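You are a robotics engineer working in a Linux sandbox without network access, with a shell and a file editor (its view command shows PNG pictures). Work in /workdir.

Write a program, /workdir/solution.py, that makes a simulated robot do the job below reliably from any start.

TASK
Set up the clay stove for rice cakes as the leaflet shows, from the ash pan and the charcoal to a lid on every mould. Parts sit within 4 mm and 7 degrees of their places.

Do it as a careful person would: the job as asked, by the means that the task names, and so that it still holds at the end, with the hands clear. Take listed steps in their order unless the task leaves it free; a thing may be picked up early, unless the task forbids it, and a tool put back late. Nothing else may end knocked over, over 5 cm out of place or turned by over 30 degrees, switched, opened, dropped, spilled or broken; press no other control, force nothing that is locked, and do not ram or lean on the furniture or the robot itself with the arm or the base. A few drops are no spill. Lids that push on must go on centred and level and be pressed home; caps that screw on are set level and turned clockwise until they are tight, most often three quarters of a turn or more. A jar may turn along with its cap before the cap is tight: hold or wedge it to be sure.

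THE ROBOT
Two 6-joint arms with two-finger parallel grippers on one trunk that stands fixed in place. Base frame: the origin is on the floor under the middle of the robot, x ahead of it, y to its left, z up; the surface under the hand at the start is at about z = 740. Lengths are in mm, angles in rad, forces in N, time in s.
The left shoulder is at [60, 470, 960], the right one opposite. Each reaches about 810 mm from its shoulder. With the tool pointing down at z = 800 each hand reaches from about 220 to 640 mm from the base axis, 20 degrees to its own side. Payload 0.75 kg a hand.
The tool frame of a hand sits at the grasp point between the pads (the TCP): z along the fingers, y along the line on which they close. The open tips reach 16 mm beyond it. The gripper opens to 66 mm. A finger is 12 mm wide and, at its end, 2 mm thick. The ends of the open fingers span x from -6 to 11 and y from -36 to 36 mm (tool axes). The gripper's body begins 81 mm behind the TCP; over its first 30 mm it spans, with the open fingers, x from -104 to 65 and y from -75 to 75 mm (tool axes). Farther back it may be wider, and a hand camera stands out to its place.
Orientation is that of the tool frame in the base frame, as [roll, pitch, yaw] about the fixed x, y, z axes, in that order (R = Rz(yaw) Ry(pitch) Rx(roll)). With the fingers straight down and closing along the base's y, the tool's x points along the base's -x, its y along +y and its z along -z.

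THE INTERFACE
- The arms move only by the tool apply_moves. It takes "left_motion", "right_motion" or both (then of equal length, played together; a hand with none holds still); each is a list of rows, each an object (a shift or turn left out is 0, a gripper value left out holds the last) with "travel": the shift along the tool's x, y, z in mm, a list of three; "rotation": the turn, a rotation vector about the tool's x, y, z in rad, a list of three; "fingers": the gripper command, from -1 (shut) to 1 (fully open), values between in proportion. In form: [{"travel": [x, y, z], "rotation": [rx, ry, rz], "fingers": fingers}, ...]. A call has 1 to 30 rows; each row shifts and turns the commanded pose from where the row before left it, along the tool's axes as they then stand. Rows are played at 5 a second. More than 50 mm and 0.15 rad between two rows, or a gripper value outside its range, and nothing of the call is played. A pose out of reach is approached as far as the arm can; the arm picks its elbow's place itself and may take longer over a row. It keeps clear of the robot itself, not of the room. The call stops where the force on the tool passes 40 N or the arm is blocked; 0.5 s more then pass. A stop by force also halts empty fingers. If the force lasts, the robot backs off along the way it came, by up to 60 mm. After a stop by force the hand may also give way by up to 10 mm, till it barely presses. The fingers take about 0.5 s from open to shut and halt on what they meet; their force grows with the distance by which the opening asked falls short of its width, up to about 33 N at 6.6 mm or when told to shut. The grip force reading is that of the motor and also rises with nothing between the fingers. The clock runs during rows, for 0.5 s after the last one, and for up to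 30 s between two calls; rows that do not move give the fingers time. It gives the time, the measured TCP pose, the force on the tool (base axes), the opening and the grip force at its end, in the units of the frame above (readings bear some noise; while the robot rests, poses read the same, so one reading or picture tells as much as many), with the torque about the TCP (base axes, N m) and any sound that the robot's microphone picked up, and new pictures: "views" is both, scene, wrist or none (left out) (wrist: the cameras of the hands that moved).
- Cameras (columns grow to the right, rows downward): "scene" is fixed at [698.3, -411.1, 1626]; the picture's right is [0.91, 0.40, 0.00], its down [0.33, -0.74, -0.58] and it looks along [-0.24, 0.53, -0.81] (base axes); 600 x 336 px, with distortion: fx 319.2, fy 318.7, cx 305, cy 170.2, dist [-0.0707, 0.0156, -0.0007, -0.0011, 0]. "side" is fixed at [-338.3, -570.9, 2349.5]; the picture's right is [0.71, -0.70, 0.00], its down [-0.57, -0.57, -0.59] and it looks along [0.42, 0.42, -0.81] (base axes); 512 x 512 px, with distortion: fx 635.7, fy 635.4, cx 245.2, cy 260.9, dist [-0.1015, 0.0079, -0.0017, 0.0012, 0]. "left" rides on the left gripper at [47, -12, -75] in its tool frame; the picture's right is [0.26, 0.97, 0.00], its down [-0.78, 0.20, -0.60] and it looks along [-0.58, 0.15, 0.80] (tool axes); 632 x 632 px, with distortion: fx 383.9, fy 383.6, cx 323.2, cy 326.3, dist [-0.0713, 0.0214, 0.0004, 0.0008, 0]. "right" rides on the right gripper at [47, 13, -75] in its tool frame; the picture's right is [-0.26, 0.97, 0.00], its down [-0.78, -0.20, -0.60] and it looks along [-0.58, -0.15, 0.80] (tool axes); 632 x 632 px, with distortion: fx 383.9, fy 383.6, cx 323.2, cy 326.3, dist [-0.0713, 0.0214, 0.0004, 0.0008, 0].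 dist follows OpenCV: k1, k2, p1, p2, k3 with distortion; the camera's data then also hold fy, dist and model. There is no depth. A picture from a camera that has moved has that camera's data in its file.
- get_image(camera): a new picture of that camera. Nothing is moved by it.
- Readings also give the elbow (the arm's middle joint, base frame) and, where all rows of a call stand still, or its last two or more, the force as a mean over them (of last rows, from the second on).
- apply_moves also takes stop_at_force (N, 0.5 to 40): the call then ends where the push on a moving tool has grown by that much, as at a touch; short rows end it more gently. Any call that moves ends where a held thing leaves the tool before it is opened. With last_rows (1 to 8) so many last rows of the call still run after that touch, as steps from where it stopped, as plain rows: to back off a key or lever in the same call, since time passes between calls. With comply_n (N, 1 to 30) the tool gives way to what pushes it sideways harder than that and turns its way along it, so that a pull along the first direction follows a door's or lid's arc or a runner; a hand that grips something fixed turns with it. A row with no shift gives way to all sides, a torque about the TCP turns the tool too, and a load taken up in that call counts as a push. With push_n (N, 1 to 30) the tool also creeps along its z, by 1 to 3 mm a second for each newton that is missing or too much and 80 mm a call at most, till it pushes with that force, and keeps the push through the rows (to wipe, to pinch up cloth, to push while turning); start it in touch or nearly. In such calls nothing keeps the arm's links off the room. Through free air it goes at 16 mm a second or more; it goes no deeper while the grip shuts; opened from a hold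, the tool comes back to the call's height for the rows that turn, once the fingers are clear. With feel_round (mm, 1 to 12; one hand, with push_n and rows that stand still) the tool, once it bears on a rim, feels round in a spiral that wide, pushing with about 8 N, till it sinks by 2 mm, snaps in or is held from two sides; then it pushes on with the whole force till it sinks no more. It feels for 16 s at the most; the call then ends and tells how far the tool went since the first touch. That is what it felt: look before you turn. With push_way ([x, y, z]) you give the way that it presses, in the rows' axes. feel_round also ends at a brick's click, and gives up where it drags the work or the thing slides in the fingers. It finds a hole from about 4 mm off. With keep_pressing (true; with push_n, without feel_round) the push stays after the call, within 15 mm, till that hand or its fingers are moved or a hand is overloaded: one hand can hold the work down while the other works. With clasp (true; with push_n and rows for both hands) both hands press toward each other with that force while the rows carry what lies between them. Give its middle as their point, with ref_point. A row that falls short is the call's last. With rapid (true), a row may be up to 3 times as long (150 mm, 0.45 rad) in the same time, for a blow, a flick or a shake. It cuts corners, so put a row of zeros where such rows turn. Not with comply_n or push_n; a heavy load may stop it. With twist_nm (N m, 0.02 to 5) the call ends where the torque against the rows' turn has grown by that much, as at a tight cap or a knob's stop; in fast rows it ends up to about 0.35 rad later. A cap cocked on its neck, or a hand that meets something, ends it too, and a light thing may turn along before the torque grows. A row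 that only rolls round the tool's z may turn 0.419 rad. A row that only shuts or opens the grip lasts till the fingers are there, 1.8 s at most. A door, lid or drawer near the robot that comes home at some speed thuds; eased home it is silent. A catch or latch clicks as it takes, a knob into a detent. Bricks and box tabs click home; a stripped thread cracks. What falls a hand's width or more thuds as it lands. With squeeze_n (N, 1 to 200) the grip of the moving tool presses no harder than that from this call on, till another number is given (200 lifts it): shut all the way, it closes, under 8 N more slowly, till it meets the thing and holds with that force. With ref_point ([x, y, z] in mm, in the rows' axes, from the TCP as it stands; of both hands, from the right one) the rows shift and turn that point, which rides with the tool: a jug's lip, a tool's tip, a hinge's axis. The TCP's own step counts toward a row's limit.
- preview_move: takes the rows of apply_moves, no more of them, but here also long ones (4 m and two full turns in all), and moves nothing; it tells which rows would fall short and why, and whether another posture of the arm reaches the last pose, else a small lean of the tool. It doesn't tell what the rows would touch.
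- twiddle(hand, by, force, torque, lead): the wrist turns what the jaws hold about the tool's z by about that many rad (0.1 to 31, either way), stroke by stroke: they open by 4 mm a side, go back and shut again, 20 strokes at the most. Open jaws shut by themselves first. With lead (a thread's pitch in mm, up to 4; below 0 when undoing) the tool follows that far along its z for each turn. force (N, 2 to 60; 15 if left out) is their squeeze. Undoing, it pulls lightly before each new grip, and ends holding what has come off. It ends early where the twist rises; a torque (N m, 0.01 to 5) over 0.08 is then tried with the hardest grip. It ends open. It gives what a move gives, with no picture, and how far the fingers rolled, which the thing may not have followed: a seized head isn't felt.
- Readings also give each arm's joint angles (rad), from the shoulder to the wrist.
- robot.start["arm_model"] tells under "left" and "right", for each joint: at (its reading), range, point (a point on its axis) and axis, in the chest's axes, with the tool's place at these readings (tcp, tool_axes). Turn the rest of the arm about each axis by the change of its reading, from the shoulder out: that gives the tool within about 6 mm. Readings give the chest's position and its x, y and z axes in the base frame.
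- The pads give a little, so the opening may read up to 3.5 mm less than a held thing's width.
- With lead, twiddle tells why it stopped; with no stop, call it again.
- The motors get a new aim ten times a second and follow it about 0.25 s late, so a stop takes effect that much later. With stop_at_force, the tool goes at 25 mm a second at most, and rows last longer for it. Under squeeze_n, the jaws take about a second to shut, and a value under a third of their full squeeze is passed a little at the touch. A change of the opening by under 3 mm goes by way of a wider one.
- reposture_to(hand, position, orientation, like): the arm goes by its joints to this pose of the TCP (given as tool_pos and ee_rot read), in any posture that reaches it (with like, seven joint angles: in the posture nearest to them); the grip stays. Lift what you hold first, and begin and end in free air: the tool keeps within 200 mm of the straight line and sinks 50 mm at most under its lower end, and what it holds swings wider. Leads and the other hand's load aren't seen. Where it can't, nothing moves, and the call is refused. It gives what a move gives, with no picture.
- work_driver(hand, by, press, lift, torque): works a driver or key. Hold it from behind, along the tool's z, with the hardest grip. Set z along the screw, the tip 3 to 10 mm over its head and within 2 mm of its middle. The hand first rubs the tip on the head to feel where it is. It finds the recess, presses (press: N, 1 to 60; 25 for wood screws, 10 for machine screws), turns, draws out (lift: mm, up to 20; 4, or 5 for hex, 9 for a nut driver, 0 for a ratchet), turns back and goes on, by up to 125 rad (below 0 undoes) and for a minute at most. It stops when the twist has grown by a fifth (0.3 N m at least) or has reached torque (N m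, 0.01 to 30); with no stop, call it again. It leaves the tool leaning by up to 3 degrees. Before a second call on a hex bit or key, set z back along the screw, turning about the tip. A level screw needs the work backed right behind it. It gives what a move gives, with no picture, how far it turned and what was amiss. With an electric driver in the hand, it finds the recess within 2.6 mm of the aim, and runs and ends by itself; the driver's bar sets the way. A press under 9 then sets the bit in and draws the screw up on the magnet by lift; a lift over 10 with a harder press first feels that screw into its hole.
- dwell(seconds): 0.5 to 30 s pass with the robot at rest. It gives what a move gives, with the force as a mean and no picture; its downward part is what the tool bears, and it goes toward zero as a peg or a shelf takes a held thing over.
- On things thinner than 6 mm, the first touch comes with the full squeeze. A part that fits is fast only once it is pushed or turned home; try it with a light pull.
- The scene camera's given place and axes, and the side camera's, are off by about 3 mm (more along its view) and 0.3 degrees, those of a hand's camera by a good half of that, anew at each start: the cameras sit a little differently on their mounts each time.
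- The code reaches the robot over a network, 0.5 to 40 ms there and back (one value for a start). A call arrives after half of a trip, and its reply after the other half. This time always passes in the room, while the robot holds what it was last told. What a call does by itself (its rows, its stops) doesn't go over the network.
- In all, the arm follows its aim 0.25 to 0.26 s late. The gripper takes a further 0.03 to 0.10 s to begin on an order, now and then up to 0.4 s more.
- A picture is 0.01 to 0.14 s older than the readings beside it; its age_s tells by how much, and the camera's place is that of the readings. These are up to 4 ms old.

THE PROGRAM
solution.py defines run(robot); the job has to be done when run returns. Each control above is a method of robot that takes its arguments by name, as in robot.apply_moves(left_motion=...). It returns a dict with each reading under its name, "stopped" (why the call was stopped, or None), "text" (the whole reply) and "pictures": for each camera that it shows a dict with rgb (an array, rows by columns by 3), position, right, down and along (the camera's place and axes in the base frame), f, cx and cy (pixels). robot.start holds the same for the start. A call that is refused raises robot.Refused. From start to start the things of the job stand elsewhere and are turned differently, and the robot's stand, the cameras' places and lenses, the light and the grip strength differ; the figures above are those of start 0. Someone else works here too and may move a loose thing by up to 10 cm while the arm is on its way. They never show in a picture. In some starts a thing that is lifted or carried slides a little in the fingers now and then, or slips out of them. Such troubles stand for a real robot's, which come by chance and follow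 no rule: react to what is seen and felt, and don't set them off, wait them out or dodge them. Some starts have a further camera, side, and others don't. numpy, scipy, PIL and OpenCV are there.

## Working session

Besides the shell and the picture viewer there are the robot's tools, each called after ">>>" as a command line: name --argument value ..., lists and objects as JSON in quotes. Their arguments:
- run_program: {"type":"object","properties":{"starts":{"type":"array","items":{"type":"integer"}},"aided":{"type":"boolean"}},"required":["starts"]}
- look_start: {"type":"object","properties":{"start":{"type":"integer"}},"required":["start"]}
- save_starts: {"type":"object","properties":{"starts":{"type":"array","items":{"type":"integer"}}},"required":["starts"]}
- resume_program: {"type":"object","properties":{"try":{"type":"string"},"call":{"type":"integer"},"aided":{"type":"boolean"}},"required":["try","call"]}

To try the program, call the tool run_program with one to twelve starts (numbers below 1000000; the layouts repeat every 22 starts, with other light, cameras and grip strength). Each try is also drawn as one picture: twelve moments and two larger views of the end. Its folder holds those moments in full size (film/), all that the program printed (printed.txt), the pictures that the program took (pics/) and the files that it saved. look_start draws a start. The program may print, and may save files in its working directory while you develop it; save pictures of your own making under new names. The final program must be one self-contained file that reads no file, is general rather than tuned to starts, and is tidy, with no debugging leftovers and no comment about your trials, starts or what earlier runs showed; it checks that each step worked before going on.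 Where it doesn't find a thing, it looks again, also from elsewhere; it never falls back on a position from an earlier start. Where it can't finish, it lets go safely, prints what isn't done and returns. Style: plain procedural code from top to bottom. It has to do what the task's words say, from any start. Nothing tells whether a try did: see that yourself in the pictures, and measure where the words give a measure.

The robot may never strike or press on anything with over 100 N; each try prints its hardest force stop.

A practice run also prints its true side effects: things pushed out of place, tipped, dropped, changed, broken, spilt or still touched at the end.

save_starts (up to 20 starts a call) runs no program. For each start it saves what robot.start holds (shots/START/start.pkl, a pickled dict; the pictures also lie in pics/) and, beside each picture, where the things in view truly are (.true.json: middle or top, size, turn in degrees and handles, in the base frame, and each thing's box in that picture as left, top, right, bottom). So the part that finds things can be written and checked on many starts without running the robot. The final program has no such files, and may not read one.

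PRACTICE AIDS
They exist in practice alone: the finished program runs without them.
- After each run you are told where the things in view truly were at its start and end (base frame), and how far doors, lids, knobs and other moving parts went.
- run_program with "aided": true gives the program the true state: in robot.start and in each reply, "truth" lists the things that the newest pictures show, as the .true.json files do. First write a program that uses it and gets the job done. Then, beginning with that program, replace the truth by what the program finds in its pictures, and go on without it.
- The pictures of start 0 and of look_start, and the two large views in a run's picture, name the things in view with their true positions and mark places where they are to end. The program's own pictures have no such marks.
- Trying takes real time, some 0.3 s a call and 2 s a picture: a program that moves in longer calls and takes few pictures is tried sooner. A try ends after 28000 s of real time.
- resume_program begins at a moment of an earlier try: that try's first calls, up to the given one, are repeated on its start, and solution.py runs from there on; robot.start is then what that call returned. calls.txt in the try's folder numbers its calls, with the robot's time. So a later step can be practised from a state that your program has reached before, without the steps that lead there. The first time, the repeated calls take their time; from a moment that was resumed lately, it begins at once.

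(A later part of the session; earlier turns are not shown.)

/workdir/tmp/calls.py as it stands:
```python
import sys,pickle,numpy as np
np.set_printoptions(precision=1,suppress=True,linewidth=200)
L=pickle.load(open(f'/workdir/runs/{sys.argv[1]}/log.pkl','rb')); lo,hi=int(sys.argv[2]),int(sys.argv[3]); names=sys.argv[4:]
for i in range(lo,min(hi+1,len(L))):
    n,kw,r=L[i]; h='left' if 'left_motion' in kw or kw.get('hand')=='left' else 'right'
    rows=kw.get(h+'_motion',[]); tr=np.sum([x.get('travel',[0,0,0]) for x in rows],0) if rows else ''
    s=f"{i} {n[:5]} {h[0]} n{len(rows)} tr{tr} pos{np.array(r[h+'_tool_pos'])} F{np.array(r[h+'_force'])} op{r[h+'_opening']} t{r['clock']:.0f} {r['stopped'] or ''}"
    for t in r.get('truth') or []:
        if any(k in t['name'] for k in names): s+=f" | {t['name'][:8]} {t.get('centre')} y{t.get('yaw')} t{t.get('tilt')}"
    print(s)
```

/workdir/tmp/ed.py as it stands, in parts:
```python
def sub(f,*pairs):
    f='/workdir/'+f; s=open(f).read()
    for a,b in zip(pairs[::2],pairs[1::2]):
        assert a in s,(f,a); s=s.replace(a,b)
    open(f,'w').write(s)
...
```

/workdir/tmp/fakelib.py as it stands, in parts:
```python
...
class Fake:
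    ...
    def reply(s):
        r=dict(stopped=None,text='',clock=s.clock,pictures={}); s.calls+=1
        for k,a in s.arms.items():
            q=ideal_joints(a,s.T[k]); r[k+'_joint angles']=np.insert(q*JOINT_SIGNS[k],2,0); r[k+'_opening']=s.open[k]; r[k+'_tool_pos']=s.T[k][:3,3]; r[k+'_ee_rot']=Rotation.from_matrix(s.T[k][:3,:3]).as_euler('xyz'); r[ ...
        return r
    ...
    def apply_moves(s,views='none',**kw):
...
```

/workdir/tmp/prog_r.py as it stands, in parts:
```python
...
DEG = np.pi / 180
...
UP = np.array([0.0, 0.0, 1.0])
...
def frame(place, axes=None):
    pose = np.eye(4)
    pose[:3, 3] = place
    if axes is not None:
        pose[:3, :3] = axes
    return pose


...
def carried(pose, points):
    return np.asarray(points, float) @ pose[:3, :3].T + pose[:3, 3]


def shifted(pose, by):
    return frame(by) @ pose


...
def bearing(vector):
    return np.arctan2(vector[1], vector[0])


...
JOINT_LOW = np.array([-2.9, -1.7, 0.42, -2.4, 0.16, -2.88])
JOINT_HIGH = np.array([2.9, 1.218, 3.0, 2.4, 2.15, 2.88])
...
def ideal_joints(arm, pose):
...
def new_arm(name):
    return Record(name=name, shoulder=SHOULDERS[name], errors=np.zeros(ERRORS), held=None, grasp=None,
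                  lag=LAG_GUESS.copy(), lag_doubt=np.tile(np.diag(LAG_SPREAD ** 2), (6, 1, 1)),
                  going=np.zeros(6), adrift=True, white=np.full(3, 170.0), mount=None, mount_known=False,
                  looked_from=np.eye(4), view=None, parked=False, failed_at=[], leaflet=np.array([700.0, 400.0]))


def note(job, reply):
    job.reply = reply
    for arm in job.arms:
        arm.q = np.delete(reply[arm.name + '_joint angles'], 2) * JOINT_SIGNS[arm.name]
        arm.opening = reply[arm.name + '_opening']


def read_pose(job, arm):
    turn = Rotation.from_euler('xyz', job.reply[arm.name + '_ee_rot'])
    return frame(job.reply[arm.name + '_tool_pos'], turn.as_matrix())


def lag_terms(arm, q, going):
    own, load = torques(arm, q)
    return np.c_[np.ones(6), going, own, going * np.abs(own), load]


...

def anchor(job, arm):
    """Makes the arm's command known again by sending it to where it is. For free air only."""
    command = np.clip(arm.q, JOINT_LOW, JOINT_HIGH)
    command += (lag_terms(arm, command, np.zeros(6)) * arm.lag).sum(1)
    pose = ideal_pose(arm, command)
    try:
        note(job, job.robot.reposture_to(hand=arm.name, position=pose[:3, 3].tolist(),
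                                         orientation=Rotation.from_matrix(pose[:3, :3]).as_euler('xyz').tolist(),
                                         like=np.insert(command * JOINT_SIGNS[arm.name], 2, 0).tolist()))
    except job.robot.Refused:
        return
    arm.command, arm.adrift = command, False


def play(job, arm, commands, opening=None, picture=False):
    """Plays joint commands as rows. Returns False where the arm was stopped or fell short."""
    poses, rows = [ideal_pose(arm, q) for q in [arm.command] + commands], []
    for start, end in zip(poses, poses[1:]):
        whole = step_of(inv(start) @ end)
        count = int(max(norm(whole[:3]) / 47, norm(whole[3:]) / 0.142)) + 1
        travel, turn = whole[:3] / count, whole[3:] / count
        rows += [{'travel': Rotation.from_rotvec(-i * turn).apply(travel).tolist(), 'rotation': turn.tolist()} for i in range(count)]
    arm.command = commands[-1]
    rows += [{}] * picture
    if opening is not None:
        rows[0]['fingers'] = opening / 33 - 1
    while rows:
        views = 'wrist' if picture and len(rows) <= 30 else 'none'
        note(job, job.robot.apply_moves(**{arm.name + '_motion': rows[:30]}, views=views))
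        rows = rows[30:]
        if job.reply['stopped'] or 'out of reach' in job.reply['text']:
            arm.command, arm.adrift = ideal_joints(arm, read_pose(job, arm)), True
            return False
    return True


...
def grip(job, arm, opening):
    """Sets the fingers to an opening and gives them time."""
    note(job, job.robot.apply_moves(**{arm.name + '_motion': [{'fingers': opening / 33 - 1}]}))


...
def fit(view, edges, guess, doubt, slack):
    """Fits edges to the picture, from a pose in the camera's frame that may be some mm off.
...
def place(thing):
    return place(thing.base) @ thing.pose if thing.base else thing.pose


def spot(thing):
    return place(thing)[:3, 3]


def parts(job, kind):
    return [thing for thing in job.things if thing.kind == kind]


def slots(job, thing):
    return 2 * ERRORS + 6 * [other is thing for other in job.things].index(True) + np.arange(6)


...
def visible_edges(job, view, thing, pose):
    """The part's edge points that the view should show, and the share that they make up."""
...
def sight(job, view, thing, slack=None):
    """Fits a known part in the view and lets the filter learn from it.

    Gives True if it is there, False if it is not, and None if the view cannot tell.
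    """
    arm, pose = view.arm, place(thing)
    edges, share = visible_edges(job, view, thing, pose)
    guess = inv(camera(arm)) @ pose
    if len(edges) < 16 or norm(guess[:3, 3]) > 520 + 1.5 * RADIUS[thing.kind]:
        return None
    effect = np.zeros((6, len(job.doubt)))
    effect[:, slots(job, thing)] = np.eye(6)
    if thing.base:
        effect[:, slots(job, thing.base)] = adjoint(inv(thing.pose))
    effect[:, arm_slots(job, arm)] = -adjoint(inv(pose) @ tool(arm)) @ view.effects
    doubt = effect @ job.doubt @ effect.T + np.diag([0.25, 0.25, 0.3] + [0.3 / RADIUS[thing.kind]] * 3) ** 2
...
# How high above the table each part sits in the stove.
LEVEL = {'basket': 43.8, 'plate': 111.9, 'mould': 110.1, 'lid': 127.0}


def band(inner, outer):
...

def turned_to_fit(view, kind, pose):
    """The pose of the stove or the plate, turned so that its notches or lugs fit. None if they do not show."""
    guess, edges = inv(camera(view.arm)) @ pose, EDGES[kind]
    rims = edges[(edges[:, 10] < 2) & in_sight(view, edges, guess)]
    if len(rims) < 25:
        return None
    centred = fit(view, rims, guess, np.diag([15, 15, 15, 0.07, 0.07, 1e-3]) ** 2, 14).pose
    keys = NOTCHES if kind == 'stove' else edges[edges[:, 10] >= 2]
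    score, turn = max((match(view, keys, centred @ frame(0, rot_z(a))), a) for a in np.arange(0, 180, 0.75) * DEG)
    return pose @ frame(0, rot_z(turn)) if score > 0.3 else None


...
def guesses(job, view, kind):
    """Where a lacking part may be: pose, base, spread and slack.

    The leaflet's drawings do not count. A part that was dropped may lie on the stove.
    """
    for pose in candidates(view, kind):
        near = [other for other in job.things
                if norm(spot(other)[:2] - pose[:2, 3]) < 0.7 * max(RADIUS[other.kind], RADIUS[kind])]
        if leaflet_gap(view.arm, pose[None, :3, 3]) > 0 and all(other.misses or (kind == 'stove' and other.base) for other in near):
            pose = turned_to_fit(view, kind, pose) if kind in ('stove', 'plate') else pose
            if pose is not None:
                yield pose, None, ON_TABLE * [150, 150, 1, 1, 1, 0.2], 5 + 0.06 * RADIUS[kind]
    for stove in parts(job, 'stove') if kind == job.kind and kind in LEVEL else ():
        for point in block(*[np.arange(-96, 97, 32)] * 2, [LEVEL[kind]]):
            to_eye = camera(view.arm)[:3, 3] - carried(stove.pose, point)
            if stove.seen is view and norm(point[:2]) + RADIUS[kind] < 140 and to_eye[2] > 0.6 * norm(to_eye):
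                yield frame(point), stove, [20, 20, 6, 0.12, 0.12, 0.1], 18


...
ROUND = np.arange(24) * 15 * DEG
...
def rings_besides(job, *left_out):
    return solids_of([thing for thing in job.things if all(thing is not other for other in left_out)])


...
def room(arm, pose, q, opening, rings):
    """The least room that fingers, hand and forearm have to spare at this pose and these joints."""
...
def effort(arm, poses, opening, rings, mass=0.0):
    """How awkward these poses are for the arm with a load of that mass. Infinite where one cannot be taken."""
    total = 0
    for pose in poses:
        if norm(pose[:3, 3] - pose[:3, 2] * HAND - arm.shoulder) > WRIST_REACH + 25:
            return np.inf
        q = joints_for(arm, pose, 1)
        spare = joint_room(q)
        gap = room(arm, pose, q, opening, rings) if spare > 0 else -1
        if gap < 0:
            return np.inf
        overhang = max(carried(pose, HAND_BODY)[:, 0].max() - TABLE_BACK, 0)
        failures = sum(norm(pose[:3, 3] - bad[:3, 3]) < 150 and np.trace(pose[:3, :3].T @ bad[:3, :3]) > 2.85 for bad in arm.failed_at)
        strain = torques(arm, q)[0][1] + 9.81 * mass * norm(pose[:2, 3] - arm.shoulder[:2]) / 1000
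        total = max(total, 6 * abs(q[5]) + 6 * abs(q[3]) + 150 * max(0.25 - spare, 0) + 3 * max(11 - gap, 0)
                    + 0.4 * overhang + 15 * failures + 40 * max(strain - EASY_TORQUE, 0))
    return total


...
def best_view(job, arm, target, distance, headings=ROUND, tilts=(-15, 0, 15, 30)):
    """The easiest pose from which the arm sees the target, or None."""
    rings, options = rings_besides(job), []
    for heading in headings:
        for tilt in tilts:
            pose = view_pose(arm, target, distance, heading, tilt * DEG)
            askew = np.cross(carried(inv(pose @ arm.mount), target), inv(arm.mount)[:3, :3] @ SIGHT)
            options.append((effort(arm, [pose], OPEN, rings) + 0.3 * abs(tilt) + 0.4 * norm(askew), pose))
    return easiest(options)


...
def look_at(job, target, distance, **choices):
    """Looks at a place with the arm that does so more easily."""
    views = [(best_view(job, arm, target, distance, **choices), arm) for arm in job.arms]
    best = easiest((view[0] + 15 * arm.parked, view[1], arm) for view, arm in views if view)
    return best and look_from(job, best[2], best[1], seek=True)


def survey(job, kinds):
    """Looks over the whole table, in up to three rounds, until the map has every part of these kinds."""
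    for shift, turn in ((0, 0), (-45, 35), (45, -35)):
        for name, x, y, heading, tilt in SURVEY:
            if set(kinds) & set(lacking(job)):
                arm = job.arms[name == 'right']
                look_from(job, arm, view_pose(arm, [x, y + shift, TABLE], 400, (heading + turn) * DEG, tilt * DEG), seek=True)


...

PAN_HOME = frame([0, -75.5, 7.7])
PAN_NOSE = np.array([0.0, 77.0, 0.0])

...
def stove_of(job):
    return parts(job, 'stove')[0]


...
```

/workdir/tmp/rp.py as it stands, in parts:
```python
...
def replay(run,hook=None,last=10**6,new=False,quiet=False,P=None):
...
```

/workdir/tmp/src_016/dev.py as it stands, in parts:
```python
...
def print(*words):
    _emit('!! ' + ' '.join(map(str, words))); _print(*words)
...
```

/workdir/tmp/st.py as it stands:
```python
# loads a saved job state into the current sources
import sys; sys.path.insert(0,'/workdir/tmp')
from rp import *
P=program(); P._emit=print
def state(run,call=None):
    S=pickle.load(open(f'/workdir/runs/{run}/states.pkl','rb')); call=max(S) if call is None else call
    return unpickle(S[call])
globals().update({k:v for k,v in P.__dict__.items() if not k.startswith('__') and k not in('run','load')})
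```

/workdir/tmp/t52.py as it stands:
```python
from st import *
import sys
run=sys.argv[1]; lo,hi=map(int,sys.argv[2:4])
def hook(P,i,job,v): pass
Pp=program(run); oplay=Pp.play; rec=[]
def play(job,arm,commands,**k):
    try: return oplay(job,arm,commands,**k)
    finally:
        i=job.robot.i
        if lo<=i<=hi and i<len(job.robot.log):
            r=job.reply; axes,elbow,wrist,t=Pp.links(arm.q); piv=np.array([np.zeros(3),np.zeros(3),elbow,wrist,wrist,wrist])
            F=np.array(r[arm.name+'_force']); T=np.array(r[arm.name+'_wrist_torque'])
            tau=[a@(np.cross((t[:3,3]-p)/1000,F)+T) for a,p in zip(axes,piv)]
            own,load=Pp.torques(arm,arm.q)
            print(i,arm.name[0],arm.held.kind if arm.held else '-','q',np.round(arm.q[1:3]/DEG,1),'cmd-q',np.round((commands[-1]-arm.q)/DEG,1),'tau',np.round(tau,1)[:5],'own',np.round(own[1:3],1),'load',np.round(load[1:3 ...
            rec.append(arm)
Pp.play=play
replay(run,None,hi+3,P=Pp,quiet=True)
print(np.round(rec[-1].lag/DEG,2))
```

```bash
cd /workdir && grep -E "^(3[4-9][0-9]) " runs/017_start23/dev.txt | cut -c1-170; python tmp/calls.py 017_start23 366 378 plate | cut -c1-200; cd tmp; python rp.py 017_start23 369 370 374 375 | tail -4
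```

```text
340   hold L t22 [-0.1  0.   0.2  0.3 -0.4  0.3] S0.86 op 16.6 []
341   hold L t22 [-0.1 -0.1 -0.4  0.4 -3.7  0.3] S0.74 op 16.6 [st100 mo97 mo98 mo88 li84]
342   hold L t18 [ 0.   0.  -0.1  0.8 -4.5  0.4] S0.85 op 16.6 [st88 mo100 mo85 mo87 li80]
347   down [ 0.1  0.6 -0.3] tips 24.6
350   sits lid [-0.8 -0.2  0.3] astray 0.4 lean 0.2 turn 0.0 L t17 [st91 mo86 mo85 mo79 li100 li100] S1.00
352 take R t0 [st95] lid [ 444 -192  740] S1.00 clock 638
357   hold R t0 [-0.5 -0.   0.2 -0.  -0.4  0.3] S1.00 op 16.6 []
358   hold R t0 [-0.5 -0.1  0.4  0.  -0.4  0.3] S1.00 op 16.6 []
364 take L t1 [st91 mo100] lid [253   2 740] S1.00 clock 665
370 !! the lid slipped out of the fingers
376 take L t1 [] lid [256   8 740] S1.00 clock 684
383   hold L t0 [-1.5 -0.2 -2.  -0.1  0.4 -0. ] S1.00 op 16.6 []
384   hold L t1 [-1.5 -0.2 -2.3  0.3 -1.   0. ] S0.91 op 16.6 [st75 mo95 mo94]
385   hold L t1 [-1.6 -0.2 -2.2  0.4 -0.5  0. ] S1.00 op 16.6 [st76 mo94 li70]
390   down [-0.1  0.6  0.1] tips 28.3
393   sits lid [-0.6 -0.1  0.3] astray 0.6 lean 0.2 turn 0.0 L t1 [st74 mo96 mo75 li100 li100 li100] S1.00
395 take R t31 [st87] lid [ 532 -186  740] S0.88 clock 713
366 apply l n3 tr[-0.1 -1.1 22.4] pos[252.7   3.6 776.9] F[-0.7  4.5  4.1] op44.0 t667  | mould pl [468.0, 51.0, 857.0] y-12.0 t0
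367 apply l n1 tr[1.6 0.7 1.3] pos[252.4   4.4 774.3] F[ 1.  -3.2  2.3] op44.0 t668  | mould pl [468.0, 51.0, 857.0] y-12.0 t0
368 apply l n1 tr[-1.9 -0.8 -1.8] pos[252.3   4.6 774.1] F[-4.4 11.3  2.4] op44.0 t669  | mould pl [468.0, 51.0, 857.0] y-12.0 t0
369 apply l n1 tr[0 0 0] pos[252.2   4.3 774.9] F[-5.4 11.1  1.8] op16.5 t670  | mould pl [468.0, 51.0, 857.0] y-12.0 t0
370 apply l n5 tr[ -8.6  -2.  -61.8] pos[254.4   0.8 815.9] F[ 0.  -0.2 -6.2] op0.1 t671  | mould pl [468.0, 51.0, 857.0] y-12.0 t0
371 apply r n1 tr[0 0 0] pos[ 309.9 -484.5 1041. ] F[-0.8  0.8  0.1] op66.2 t672 stopped in row 1 (left hand): the held thing left the tool; the commanded pose is now the measured one | mould pl [468.
372 apply l n1 tr[0 0 0] pos[255.6   1.6 816.2] F[ 1.4 -2.9  0.2] op30.0 t673  | mould pl [468.0, 51.0, 857.0] y-12.0 t0
373 apply l n4 tr[ -0.7   1.3 -46.7] pos[252.9   5.3 845.9] F[-0.2  0.1 -4.7] op30.0 t675  | mould pl [468.0, 51.0, 857.0] y-12.0 t0
374 apply l n15 tr[-158.1  118.1   26.8] pos[452.6 -65.8 885. ] F[-11.7  16.1  -1. ] op66.2 t678  | mould pl [468.0, 51.0, 857.0] y-12.0 t0
375 apply l n14 tr[ 132.7 -145.  -109.2] pos[239.1  31.2 942.1] F[ 2.8 -4.   3. ] op66.2 t682  | mould pl [465.0, 53.0, 857.0] y-13.0 t0
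376 apply l n7 tr[-31.8  15.6  98.1] pos[262.7  12.4 840.1] F[-3.9 10.1  1.9] op66.2 t684  | mould pl [465.0, 53.0, 857.0] y-13.0 t0
377 apply l n2 tr[  2.7 -11.4  47.2] pos[255.3   9.9 797.1] F[ 2.2 -1.2  4.3] op43.8 t685  | mould pl [465.0, 53.0, 857.0] y-13.0 t0
378 apply l n1 tr[ -4.2   0.4 -13.3] pos[253.9  10.9 793.8] F[  4.9 -10.6  -1.6] op43.8 t686  | mould pl [465.0, 53.0, 857.0] y-13.0 t0
370 tilt 0.2 [255.  -2. 816.] []
the lid slipped out of the fingers
374 tilt 28.0 [455. -69. 886.] [('stove', 0.78), ('lid', 0.7), ('lid', 0.9), ('mould', 1.0), ('mould', 0.84)]
375 tilt 1.5 [240.  27. 941.] [('stove', 0.96), ('lid', 0.89), ('lid', 1.0)]
```

View /workdir/tmp/m.png

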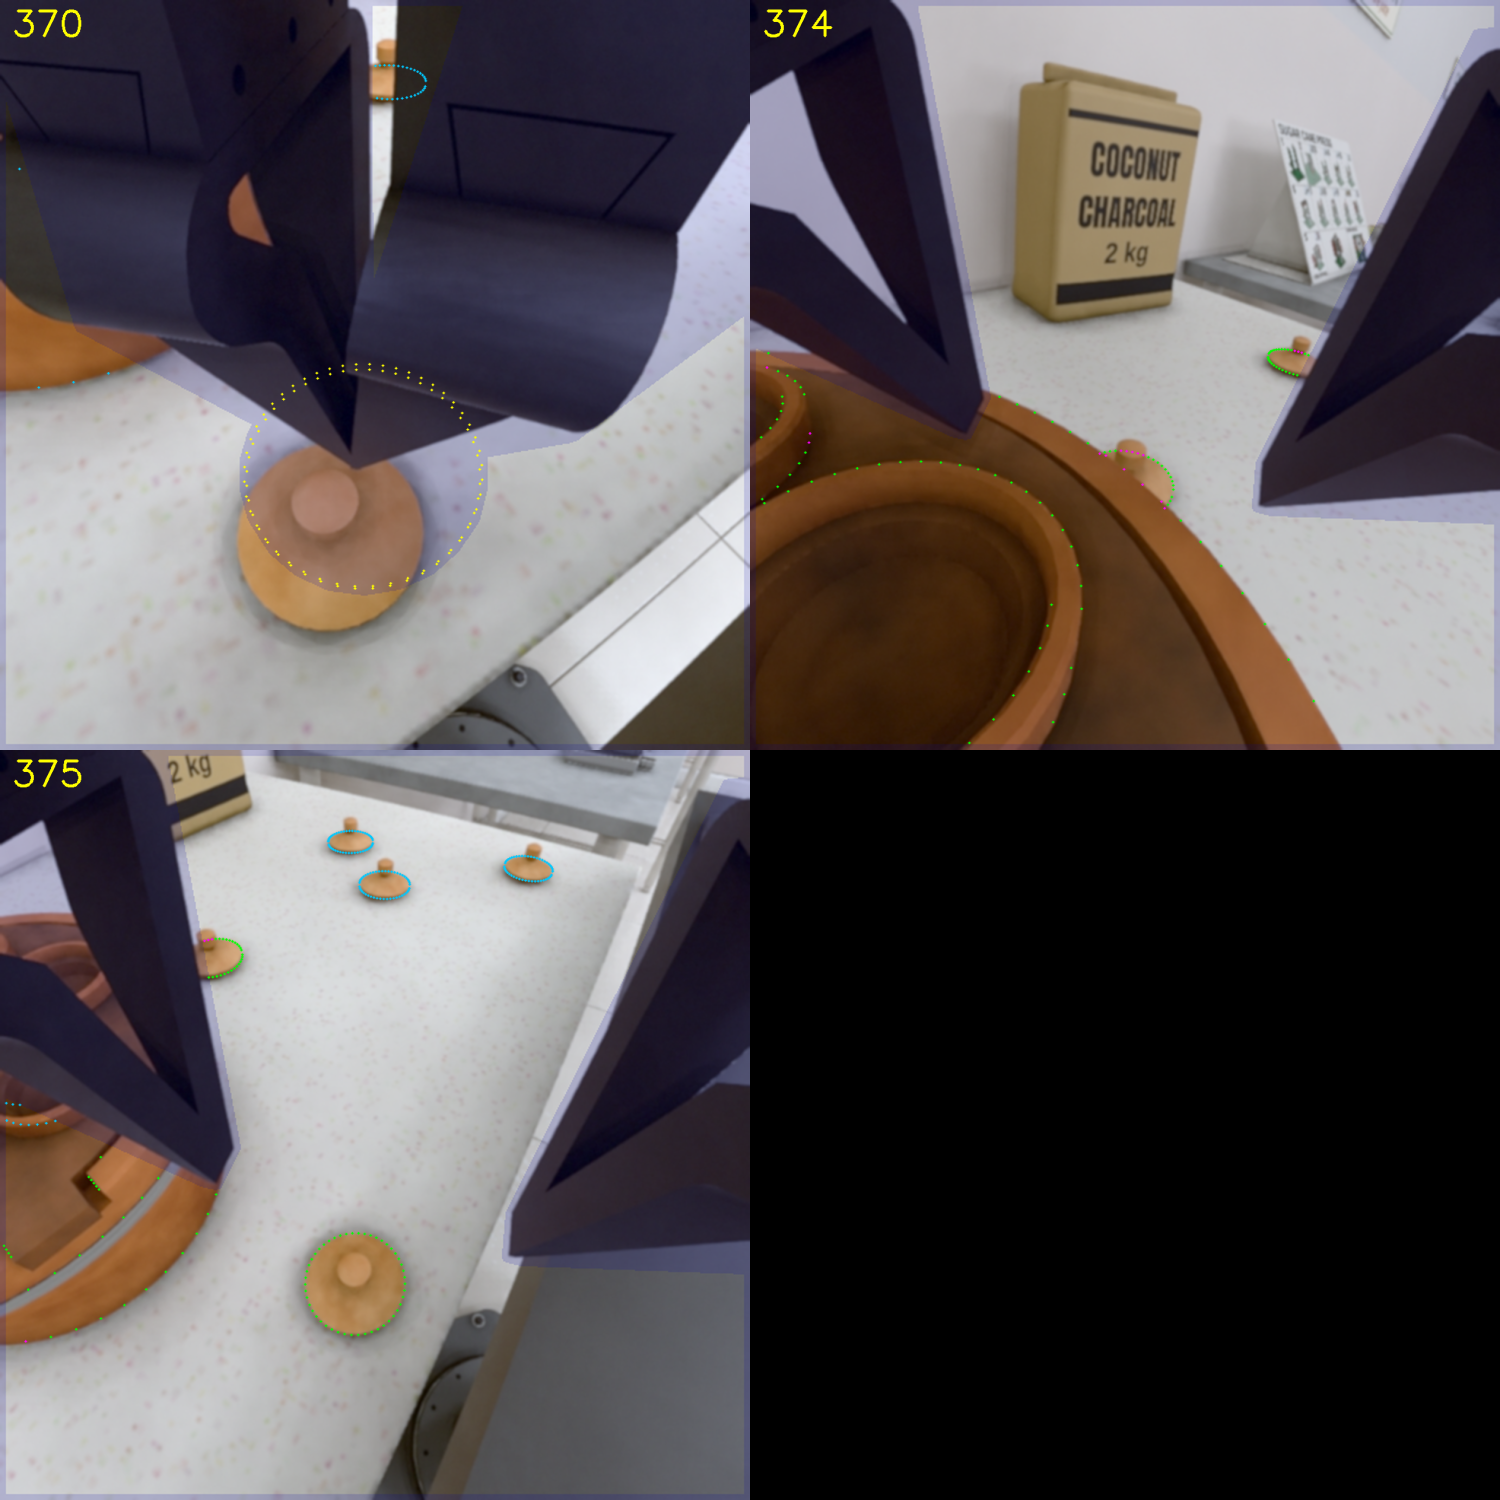

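```bash
cd /workdir && grep -E "^([4-6][0-9]) " runs/017_start32/dev.txt | cut -c1-170; python tmp/calls.py 017_start32 50 62 "ash pan" | cut -c1-200; echo; grep -E "^([4-7][0-9]) " runs/017_start29/dev.txt | cut -c1-170; python tmp/calls.py 017_start29 48 61 "ash pan" | cut -c1-200; echo;  grep -E "^(42[0-9]|43[0-9]) " runs/017_start43/dev.txt | cut -c1-170; cd tmp; python t52.py 017_start43 424 432 | cut -c1-170
```

```text
41 take L t0 [st100] pan [292 549 740] S0.98 clock 90
45   hold L t0 [-0.1 -0.2  1.3  0.7  0.5 -0. ] S1.00 op 2.0 []
47   hold L t1 [ -1.2  -1.8   5.4 -17.    0.6  -2.7] S0.68 op 2.0 []
51 turn wanted [33.  0.] now 48.0 door 121
52 rehearse L t26 [st71]
53 take L t28 [st89] pan [398 508 740] S0.91 clock 120
55 !! the left arm was stopped: stopped in row 3 (left hand): the force on the tool passed its limit at 47 N (the readings are from after the stop); the commanded pose is
58 turn wanted [48.  0.] now 63.0 door 121
60 rehearse L t26 [st69] miss:pan
61 take L t28 [st89] miss:pan pan [398 508 740] UNSEEN clock 132
61 !! the pan is not where it was seen
65 turn wanted [54.  0.] now 69.0 door 121
66 take L t0 [st91] pan [314 547 740] S1.00 clock 144
50 apply l n2 tr[  8.9  -1.9 -20.4] pos[357.7 497.1 776.9] F[ 6.   1.8 -7.5] op14.4 t110  | ash pan [383.0, 515.0, 756.0] y-147.0 t0
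51 apply l n6 tr[  16.5   -2.2 -113. ] pos[345.7 515.  888.1] F[ 0.6 -0.3 -7.5] op66.1 t112  | ash pan [383.0, 515.0, 756.0] y-147.0 t0
52 apply l n28 tr[-20.4  42.8  52.7] pos[329.6 555.6 823.1] F[ 1.6 -0.7  4.6] op66.1 t118  | ash pan [383.0, 515.0, 756.0] y-147.0 t0
53 apply l n8 tr[ -7.   39.4 -81.5] pos[331.9 604.3 886.7] F[ 1.1 -0.3 -6.8] op66.1 t120  | ash pan [383.0, 515.0, 756.0] y-147.0 t0
54 apply l n5 tr[ 23.1  -6.2 114.5] pos[350.5 575.7 788.3] F[1.2 2.3 3.7] op35.9 t122  | ash pan [298.0, 557.0, 756.0] y-147.0 t0
55 apply l n3 tr[ 2.5  4.7 20.8] pos[359.4 574.5 785.4] F[1.1 1.7 3.9] op37.2 t123 stopped in row 3 (left hand): the force on the tool passed its limit at 47 N (the readings are from after the stop); 
56 apply l n1 tr[0 0 0] pos[359.5 574.7 785.5] F[1.8 2.6 2.6] op44.9 t124  | ash pan [299.0, 555.0, 756.0] y-147.0 t0
57 apply l n4 tr[-13.2   8.8 -53.3] pos[350.7 588.  829.5] F[-0.3 -1.4 -7.1] op45.1 t125  | ash pan [299.0, 555.0, 756.0] y-147.0 t0
58 apply r n1 tr[0 0 0] pos[ 300.2 -477.5 1042.1] F[-0.4  0.  -0.2] op65.7 t126  | ash pan [299.0, 555.0, 756.0] y-147.0 t0
59 repos l n0 tr pos[350.8 588.4 830.2] F[ 1.1 -0.7 -1.1] op45.1 t127  | ash pan [299.0, 555.0, 756.0] y-147.0 t0
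60 apply l n7 tr[ -7.9 -36.8   8. ] pos[330.9 556.4 824.6] F[ 3.7  5.1 -4.8] op66.1 t129  | ash pan [299.0, 555.0, 756.0] y-147.0 t0
61 apply l n8 tr[ -0.4  36.6 -74.9] pos[330.5 605.5 886.6] F[ 0.8 -1.2 -5.5] op66.1 t132  | ash pan [299.0, 555.0, 756.0] y-147.0 t0
62 apply l n1 tr[0 0 0] pos[330.8 605.9 887.1] F[ 2.  -0.8 -6.1] op66.1 t134  | ash pan [299.0, 555.0, 756.0] y-147.0 t0

47 drag 0.0 turned 3.1 shift [ 20. -23.] planned [ 24. -38.] from home [-2. 11.] goal [-0.  0.]
47 turn wanted [34.  0.] now 49.0 door 119
48 rehearse L t25 [st70]
49 take L t27 [] pan [257 603 740] S0.99 clock 112
54 !! the fingers missed the pan
57 turn wanted [34.  0.] now 49.0 door 119
59 rehearse L t26 [st73]
60 take L t28 [] miss:pan pan [257 604 740] UNSEEN clock 135
60 !! the pan is not where it was seen
64 turn wanted [34.  0.] now 49.0 door 118
65 rehearse L t26 [st70]
66 take L t28 [] pan [261 539 740] S1.00 clock 155
70   hold L t28 [-0.3 -0.2  0.7  0.5 -0.2  0.3] S0.96 op 13.3 []
72   hold L t25 [-0.  -0.7  0.4 -0.   0.2  0.2] S0.88 op 13.3 [st59]
74   hold L t25 [ 0.2 -0.7  0.3 -0.2  0.4 -0.1] S0.75 op 13.3 [st80]
75   nose [127.   -1.4   0.6]
76   hold L t26 [ 1.9 -0.7  0.3 -0.2 -0.1 -1.5] S0.79 op 13.3 [st94]
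76   nose [121.1   2.4   1.5]
77   hold L t26 [ 2.  -0.8  0.3 -0.2 -0.3 -1.6] S0.77 op 13.3 [st91]
77   nose [119.    1.8  -1.7]
78   in [0 0 0 0] [104.7   0.8   4. ] [6.4, 4.9, -7.4]
79   in [0 0 0 0] [87.3  0.4  3. ] [-6.9, -2.4, 1.8]
48 apply l n19 tr[255.6 145.8 177.6] pos[341.7 529.  822.1] F[2.4 0.8 4.6] op66.1 t106  | ash pan [260.0, 596.0, 756.0] y3.0 t0
49 apply l n29 tr[ 16.3 -23.8 -41.6] pos[258.1 485.7 880.6] F[ 1.9 -3.   5.2] op66.1 t112  | ash pan [260.0, 596.0, 756.0] y3.0 t0
50 apply l n5 tr[  3.9  -0.7 106.7] pos[256.3 528.6 782.3] F[ 2.4 -2.5  3.5] op36.1 t114  | ash pan [257.0, 528.0, 756.0] y3.0 t0
51 apply l n1 tr[ 3.1 -9.3 -3. ] pos[258.3 526.6 781.3] F[-6.2  2.5  3.8] op36.1 t115  | ash pan [257.0, 528.0, 756.0] y3.0 t0
52 apply l n3 tr[ 0.5  0.  22. ] pos[260.2 534.5 763.7] F[-8.6 -5.4 18.3] op35.4 t116  | ash pan [261.0, 529.0, 756.0] y4.0 t0
53 apply l n1 tr[-0.6  9.2  1.6] pos[257.1 534.5 761.1] F[ 4.5 -2.2  3.7] op35.7 t117  | ash pan [261.0, 529.0, 756.0] y4.0 t0
54 apply l n1 tr[0 0 0] pos[256.1 534.5 760.7] F[ 3.1 -0.9  2.1] op0.2 t118  | ash pan [261.0, 529.0, 756.0] y4.0 t0
55 apply l n1 tr[0 0 0] pos[255.8 534.7 760.6] F[ 5.  -0.4  2.4] op30.1 t119  | ash pan [261.0, 529.0, 756.0] y4.0 t0
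56 apply l n4 tr[ -2.   -9.1 -50. ] pos[256.8 516.4 800.9] F[-2.4  1.8 -7.5] op30.1 t120  | ash pan [261.0, 529.0, 756.0] y4.0 t0
57 apply r n1 tr[0 0 0] pos[ 310.  -495.3 1040.2] F[-0.5 -0.2  0.2] op65.9 t121  | ash pan [261.0, 529.0, 756.0] y4.0 t0
58 apply l n30 tr[-39.9  -2.4 -22.2] pos[340.1 526.2 821.1] F[3.1 1.5 4.5] op66.1 t128  | ash pan [261.0, 529.0, 756.0] y4.0 t0
59 apply l n1 tr[0 0 0] pos[339.8 526.1 820.4] F[1.2 2.3 4.4] op66.1 t129  | ash pan [261.0, 529.0, 756.0] y4.0 t0
60 apply l n29 tr[ 13.5 -22.3 -43.8] pos[259.9 487.4 880.7] F[ 2.3 -1.1  4.4] op66.1 t136  | ash pan [261.0, 529.0, 756.0] y4.0 t0
61 apply l n1 tr[0 0 0] pos[259.6 487.7 880.2] F[ 2.  -0.5  3.3] op66.1 t138  | ash pan [261.0, 529.0, 756.0] y4.0 t0

421   down [ 0.5 -0.8  1.6] tips 24.4
424   sits lid [-0.2 -0.4  0.7] astray 1.1 lean 0.3 turn 0.0 L t0 [st88 mo94 mo94 li100 li89 li100 li100 li100] S1.00
425 take L t8 [] lid [447  24 740] S1.00 clock 722
430 !! the fingers landed on the lid
434 take L t8 [] lid [447  24 740] S1.00 clock 732
424 l - q [ 8.8 94.8] cmd-q [ 0.  -1.7 -0.6  0.1 -0.6 -0.2] tau [ 0.   2.2  1.7  0.1 -0.2] own [5.4 3.3] load [0. 0.] |F| 6 
425 l - q [49.5 54.3] cmd-q [ 0.1 -0.3 -0.7  0.1 -0.   0. ] tau [-0.   1.7  4.4 -0.2  3.2] own [8.6 3.4] load [0. 0.] |F| 18 
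426 l - q [53.6 55.2] cmd-q [ 0.2 -0.  -0.7  0.  -0.1  0.2] tau [-0.1 -1.9 -0.7 -0.1  0.4] own [8.8 3.3] load [0. 0.] |F| 4 
427 l - q [53.8 55. ] cmd-q [ 0.1 -0.2 -1.3  0.1  0.2  0.2] tau [-0.1  0.5  2.4  0.   2. ] own [8.8 3.3] load [0. 0.] |F| 10 
428 l - q [53.8 55. ] cmd-q [ 0.  -0.2 -1.6  0.4  0.4 -0.1] tau [-0.1  0.3  2.  -0.   1.6] own [8.8 3.3] load [0. 0.] |F| 10 
429 l - q [53.8 54.9] cmd-q [-0.3 -0.2 -1.7  0.5  0.6 -0.3] tau [0.5 1.9 3.5 0.1 2.3] own [8.8 3.3] load [0. 0.] |F| 12 
430 l - q [56.  53.7] cmd-q [-0.1  0.2 -1.3 -0.2 -0.   0.4] tau [0.6 1.2 3.6 0.1 3. ] own [8.9 3.3] load [0. 0.] |F| 14 
the fingers landed on the lid
432 l - q [51.9 53.1] cmd-q [ 0.1 -3.3  0.4  0.1 -0.4 -0. ] tau [ 0.3  1.6 -1.   0.  -1.8] own [8.8 3.4] load [0. 0.] |F| 10 
[[-0.06  0.17  0.    0.    0.  ]
 [ 0.18  0.17 -0.15  0.13 -0.24]
 [-1.01  0.61 -0.13 -0.03 -0.37]
 [-0.04  0.27 -0.17 -0.   -1.14]
 [ 0.46  0.38  0.15  0.02 -0.4 ]
 [ 0.11  0.26 -0.   -0.   -0.17]]
```

```bash
cd /workdir/tmp && cat > t61.py <<'EOF'
from rp import *
import re
for d in sorted(glob.glob('/workdir/runs/01[67]_start*')):
    run=d.split('/')[-1]
    calls=[int(l.split()[0]) for l in open(d+'/dev.txt') if 'rehearse' in l][:3]
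    if not calls: continue
    out=[]
    def hook(P,i,job,v):
        if i in calls:
            s=P.stove_of(job)
            if s.seen is v:
                g=s.found.edges[:,10]; out.append((i,[(k,int((g==k).sum()),round(float(s.found.on_edge[g==k].mean()),2)) for k in (6,7,8) if (g==k).any()]))
            else: out.append((i,None))
    try: replay(run,hook,max(calls),quiet=True)
    except Exception as e: print(e)
    print(run,out,flush=True)
EOF
timeout 560 python t61.py 2>&1 | grep start
```

```text
016_start23 [(72, [(6, 10, 0.5), (7, 28, 1.0), (8, 14, 1.0)])]
016_start24 [(51, [(6, 10, 0.5), (7, 28, 1.0), (8, 14, 1.0)])]
016_start27 [(37, [(6, 10, 0.5), (7, 28, 1.0), (8, 14, 1.0)])]
016_start30 [(61, [(6, 10, 0.5), (7, 28, 1.0), (8, 14, 1.0)])]
016_start34 [(169, [(6, 10, 0.5), (7, 28, 0.79), (8, 14, 1.0)])]
016_start40 [(23, [(6, 10, 0.5), (7, 28, 1.0), (8, 14, 1.0)])]
016_start42 [(44, [(6, 10, 0.5), (7, 28, 1.0), (8, 14, 1.0)])]
017_start23 [(74, [(6, 10, 0.5), (7, 28, 1.0), (8, 14, 1.0)])]
017_start26 [(50, [(6, 10, 0.5), (7, 28, 1.0), (8, 14, 1.0)])]
017_start29 [(48, [(6, 10, 0.5), (7, 28, 1.0), (8, 14, 1.0)]), (59, [(6, 10, 0.5), (7, 28, 1.0), (8, 14, 1.0)]), (65, [(6, 10, 0.5), (7, 28, 1.0), (8, 14, 1.0)])]
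017_start31 [(74, [(6, 10, 0.5), (7, 28, 1.0), (8, 14, 1.0)])]
017_start32 [(52, [(6, 10, 0.5), (7, 26, 1.0), (8, 14, 1.0)]), (60, [(6, 10, 0.5), (7, 26, 1.0), (8, 14, 1.0)]), (77, [(6, 10, 0.5), (7, 28, 1.0), (8, 14, 1.0)])]
017_start33 [(32, [(6, 10, 0.5), (7, 28, 0.0), (8, 14, 0.79)]), (107, [(6, 10, 0.5), (7, 21, 1.0), (8, 14, 1.0)]), (134, [(6, 10, 0.5), (7, 6, 1.0), (8, 14, 1.0)])]
017_start42 [(293, [(6, 20, 0.5), (7, 28, 0.96), (8, 14, 1.0)]), (401, [(6, 10, 0.5), (7, 26, 1.0), (8, 14, 1.0)])]
017_start43 [(82, [(6, 10, 0.5), (7, 27, 1.0), (8, 14, 1.0)])]
```

```bash
cd /workdir/tmp && cp -r ../src src_017 && cat ed.py && cat > e70.py <<'EOF'
from ed import *
# ---- p1: one gate for all rows
sub('p1', '''def play(job, arm, commands, opening=None, picture=False):
    """Plays joint commands as rows. Returns False where the arm was stopped or fell short."""
''', '''def send(job, arm, rows, views='none'):
    """Plays rows. Returns False where an arm was stopped or fell short, which changes its command."""
    note(job, job.robot.apply_moves(**{arm.name + '_motion': rows}, views=views))
    halted = job.reply['stopped'] or 'out of reach' in job.reply['text']
    for each in job.arms:
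        if halted and (each is arm or each.name in str(job.reply['stopped'])):
            each.command, each.adrift = ideal_joints(each, read_pose(job, each)), True
    return not halted


def play(job, arm, commands, opening=None, picture=False):
    """Plays joint commands as rows. Tells whether all of them were played."""
''')
sub('p1', '''    while rows:
        views = 'wrist' if picture and len(rows) <= 30 else 'none'
        note(job, job.robot.apply_moves(**{arm.name + '_motion': rows[:30]}, views=views))
        rows = rows[30:]
        if job.reply['stopped'] or 'out of reach' in job.reply['text']:
            arm.command, arm.adrift = ideal_joints(arm, read_pose(job, arm)), True
            return False
    return True
''', '''    return all(send(job, arm, rows[i:i + 30], 'wrist' if picture and i + 30 >= len(rows) else 'none') for i in range(0, len(rows), 30))
''')
sub('p1', '''    note(job, job.robot.apply_moves(**{arm.name + '_motion': [{'fingers': opening / 33 - 1}]}))''',
 '''    send(job, arm, [{'fingers': opening / 33 - 1}])''')
sub('p1', '''def anchor(job, arm):
    """Makes the arm's command known again by sending it to where it is. For free air only."""
    command = np.clip(arm.q, JOINT_LOW, JOINT_HIGH)
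    command += (lag_terms(arm, command, np.zeros(6)) * arm.lag).sum(1)
''', '''def resting_command(arm):
    """The command under which the arm stays where it is and presses on nothing."""
    q = np.clip(arm.q, JOINT_LOW, JOINT_HIGH)
    return q + (lag_terms(arm, q, np.zeros(6)) * arm.lag).sum(1)


def anchor(job, arm):
    """Makes the arm's command known again by sending it to where it is. For free air only."""
    command = resting_command(arm)
''')
sub('p1', "parked=False, failed_at=[], leaflet", "parked=False, failed_at=[], daring=0.0, leaflet")

# ---- p2: the stove's turn is measured anew whenever it is in doubt
sub('p2', '''    arm, pose = view.arm, place(thing)
    edges, share = visible_edges(job, view, thing, pose)
''', '''    if thing.kind == 'stove' and thing.sightings and job.doubt.diagonal()[slots(job, thing)[5]] > (3 * DEG) ** 2:
        turned = turned_to_fit(view, 'stove', thing.pose, 30)
        if turned is None:
            return None
        thing.pose = turned
    arm, pose = view.arm, place(thing)
    edges, share = visible_edges(job, view, thing, pose)
''')
sub('p2', '''def turned_to_fit(view, kind, pose):
    """The pose of the stove or the plate, turned so that its notches or lugs fit. None if they do not show."""''',
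'''def turned_to_fit(view, kind, pose, degrees):
    """The pose of the stove or the plate, turned by up to so many degrees to fit its notches or lugs. None if they do not show."""''')
sub('p2', "for a in np.arange(0, 180, 0.75) * DEG)", "for a in np.arange(-degrees, degrees, 0.75) * DEG)")
sub('p2', "turned_to_fit(view, kind, pose) if kind", "turned_to_fit(view, kind, pose, 90) if kind")
sub('p2', '''    The leaflet's drawings do not count. A part that was dropped may lie on the stove.
    """
''', '''    The leaflet's drawings do not count. The pan may stick in the doorway, and a part that was dropped may lie on the stove.
    """
    for stove in parts(job, 'stove') if kind == 'pan' else ():
        for out in range(0, 112, 10) if stove.seen is view else ():
            yield shifted(PAN_HOME, [0, -out, 0]), stove, [1.5, 5, 1, 0.02, 0.02, 0.02], 6
''')
sub('p2', '''LEVEL = {'basket': 43.8, 'plate': 111.9, 'mould': 110.1, 'lid': 127.0}
''', '''LEVEL = {'basket': 43.8, 'plate': 111.9, 'mould': 110.1, 'lid': 127.0}
PAN_HOME = frame([0, -75.5, 7.7])
''')
sub('p4', "PAN_HOME = frame([0, -75.5, 7.7])\n", "")

# ---- p3
sub('p3', "gap = room(arm, pose, q, opening, rings) if spare > 0 else -1", "gap = room(arm, pose, q, opening, rings) + arm.daring if spare > 0 else -1")
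sub('p3', '''    """The easiest pose from which the arm sees the target, or None."""
    rings, options = rings_besides(job), []''', '''    """The easiest pose from which the arm sees the target and stays well clear of the parts, or None."""
    rings, options = rings_besides(job) + [0, 0, -25, 25, 0, 25], []''')

# ---- p4
sub('p4', '''def survey(job, kinds):''', '''def look_for(job, thing, distance):
    """Looks where a part should be: at the stove's rim from above, and at a pan in the stove from the front."""
    if thing.kind == 'pan' and thing.base:
        headings = bearing(place(thing)[:3, 1]) + np.array([-25, 0, 25]) * DEG
        return look_at(job, carried(place(thing), [0, -50, 20]), 0.8 * distance, headings=headings, tilts=(15, 25, 35))
    headings = ROUND if thing.misses < 2 else ROUND[3 * (thing.misses % 2)::6]
    return look_at(job, spot(thing) + 100 * UP * (thing.kind == 'stove'), distance, headings=headings)


def survey(job, kinds):''')
EOF
grep -n "def sub" -A12 ed.py | head -5
```

```text
def sub(f,*pairs):
    f='/workdir/'+f; s=open(f).read()
    for a,b in zip(pairs[::2],pairs[1::2]):
        assert a in s,(f,a); s=s.replace(a,b)
    open(f,'w').write(s)
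def between(f,a,b,new):
    f='/workdir/'+f; s=open(f).read(); i=s.index(a); j=s.index(b,i+1) if b else len(s); open(f,'w').write(s[:i]+new+s[j:])
1:def sub(f,*pairs):
2-    f='/workdir/'+f; s=open(f).read()
3-    for a,b in zip(pairs[::2],pairs[1::2]):
4-        assert a in s,(f,a); s=s.replace(a,b)
5-    open(f,'w').write(s)
```

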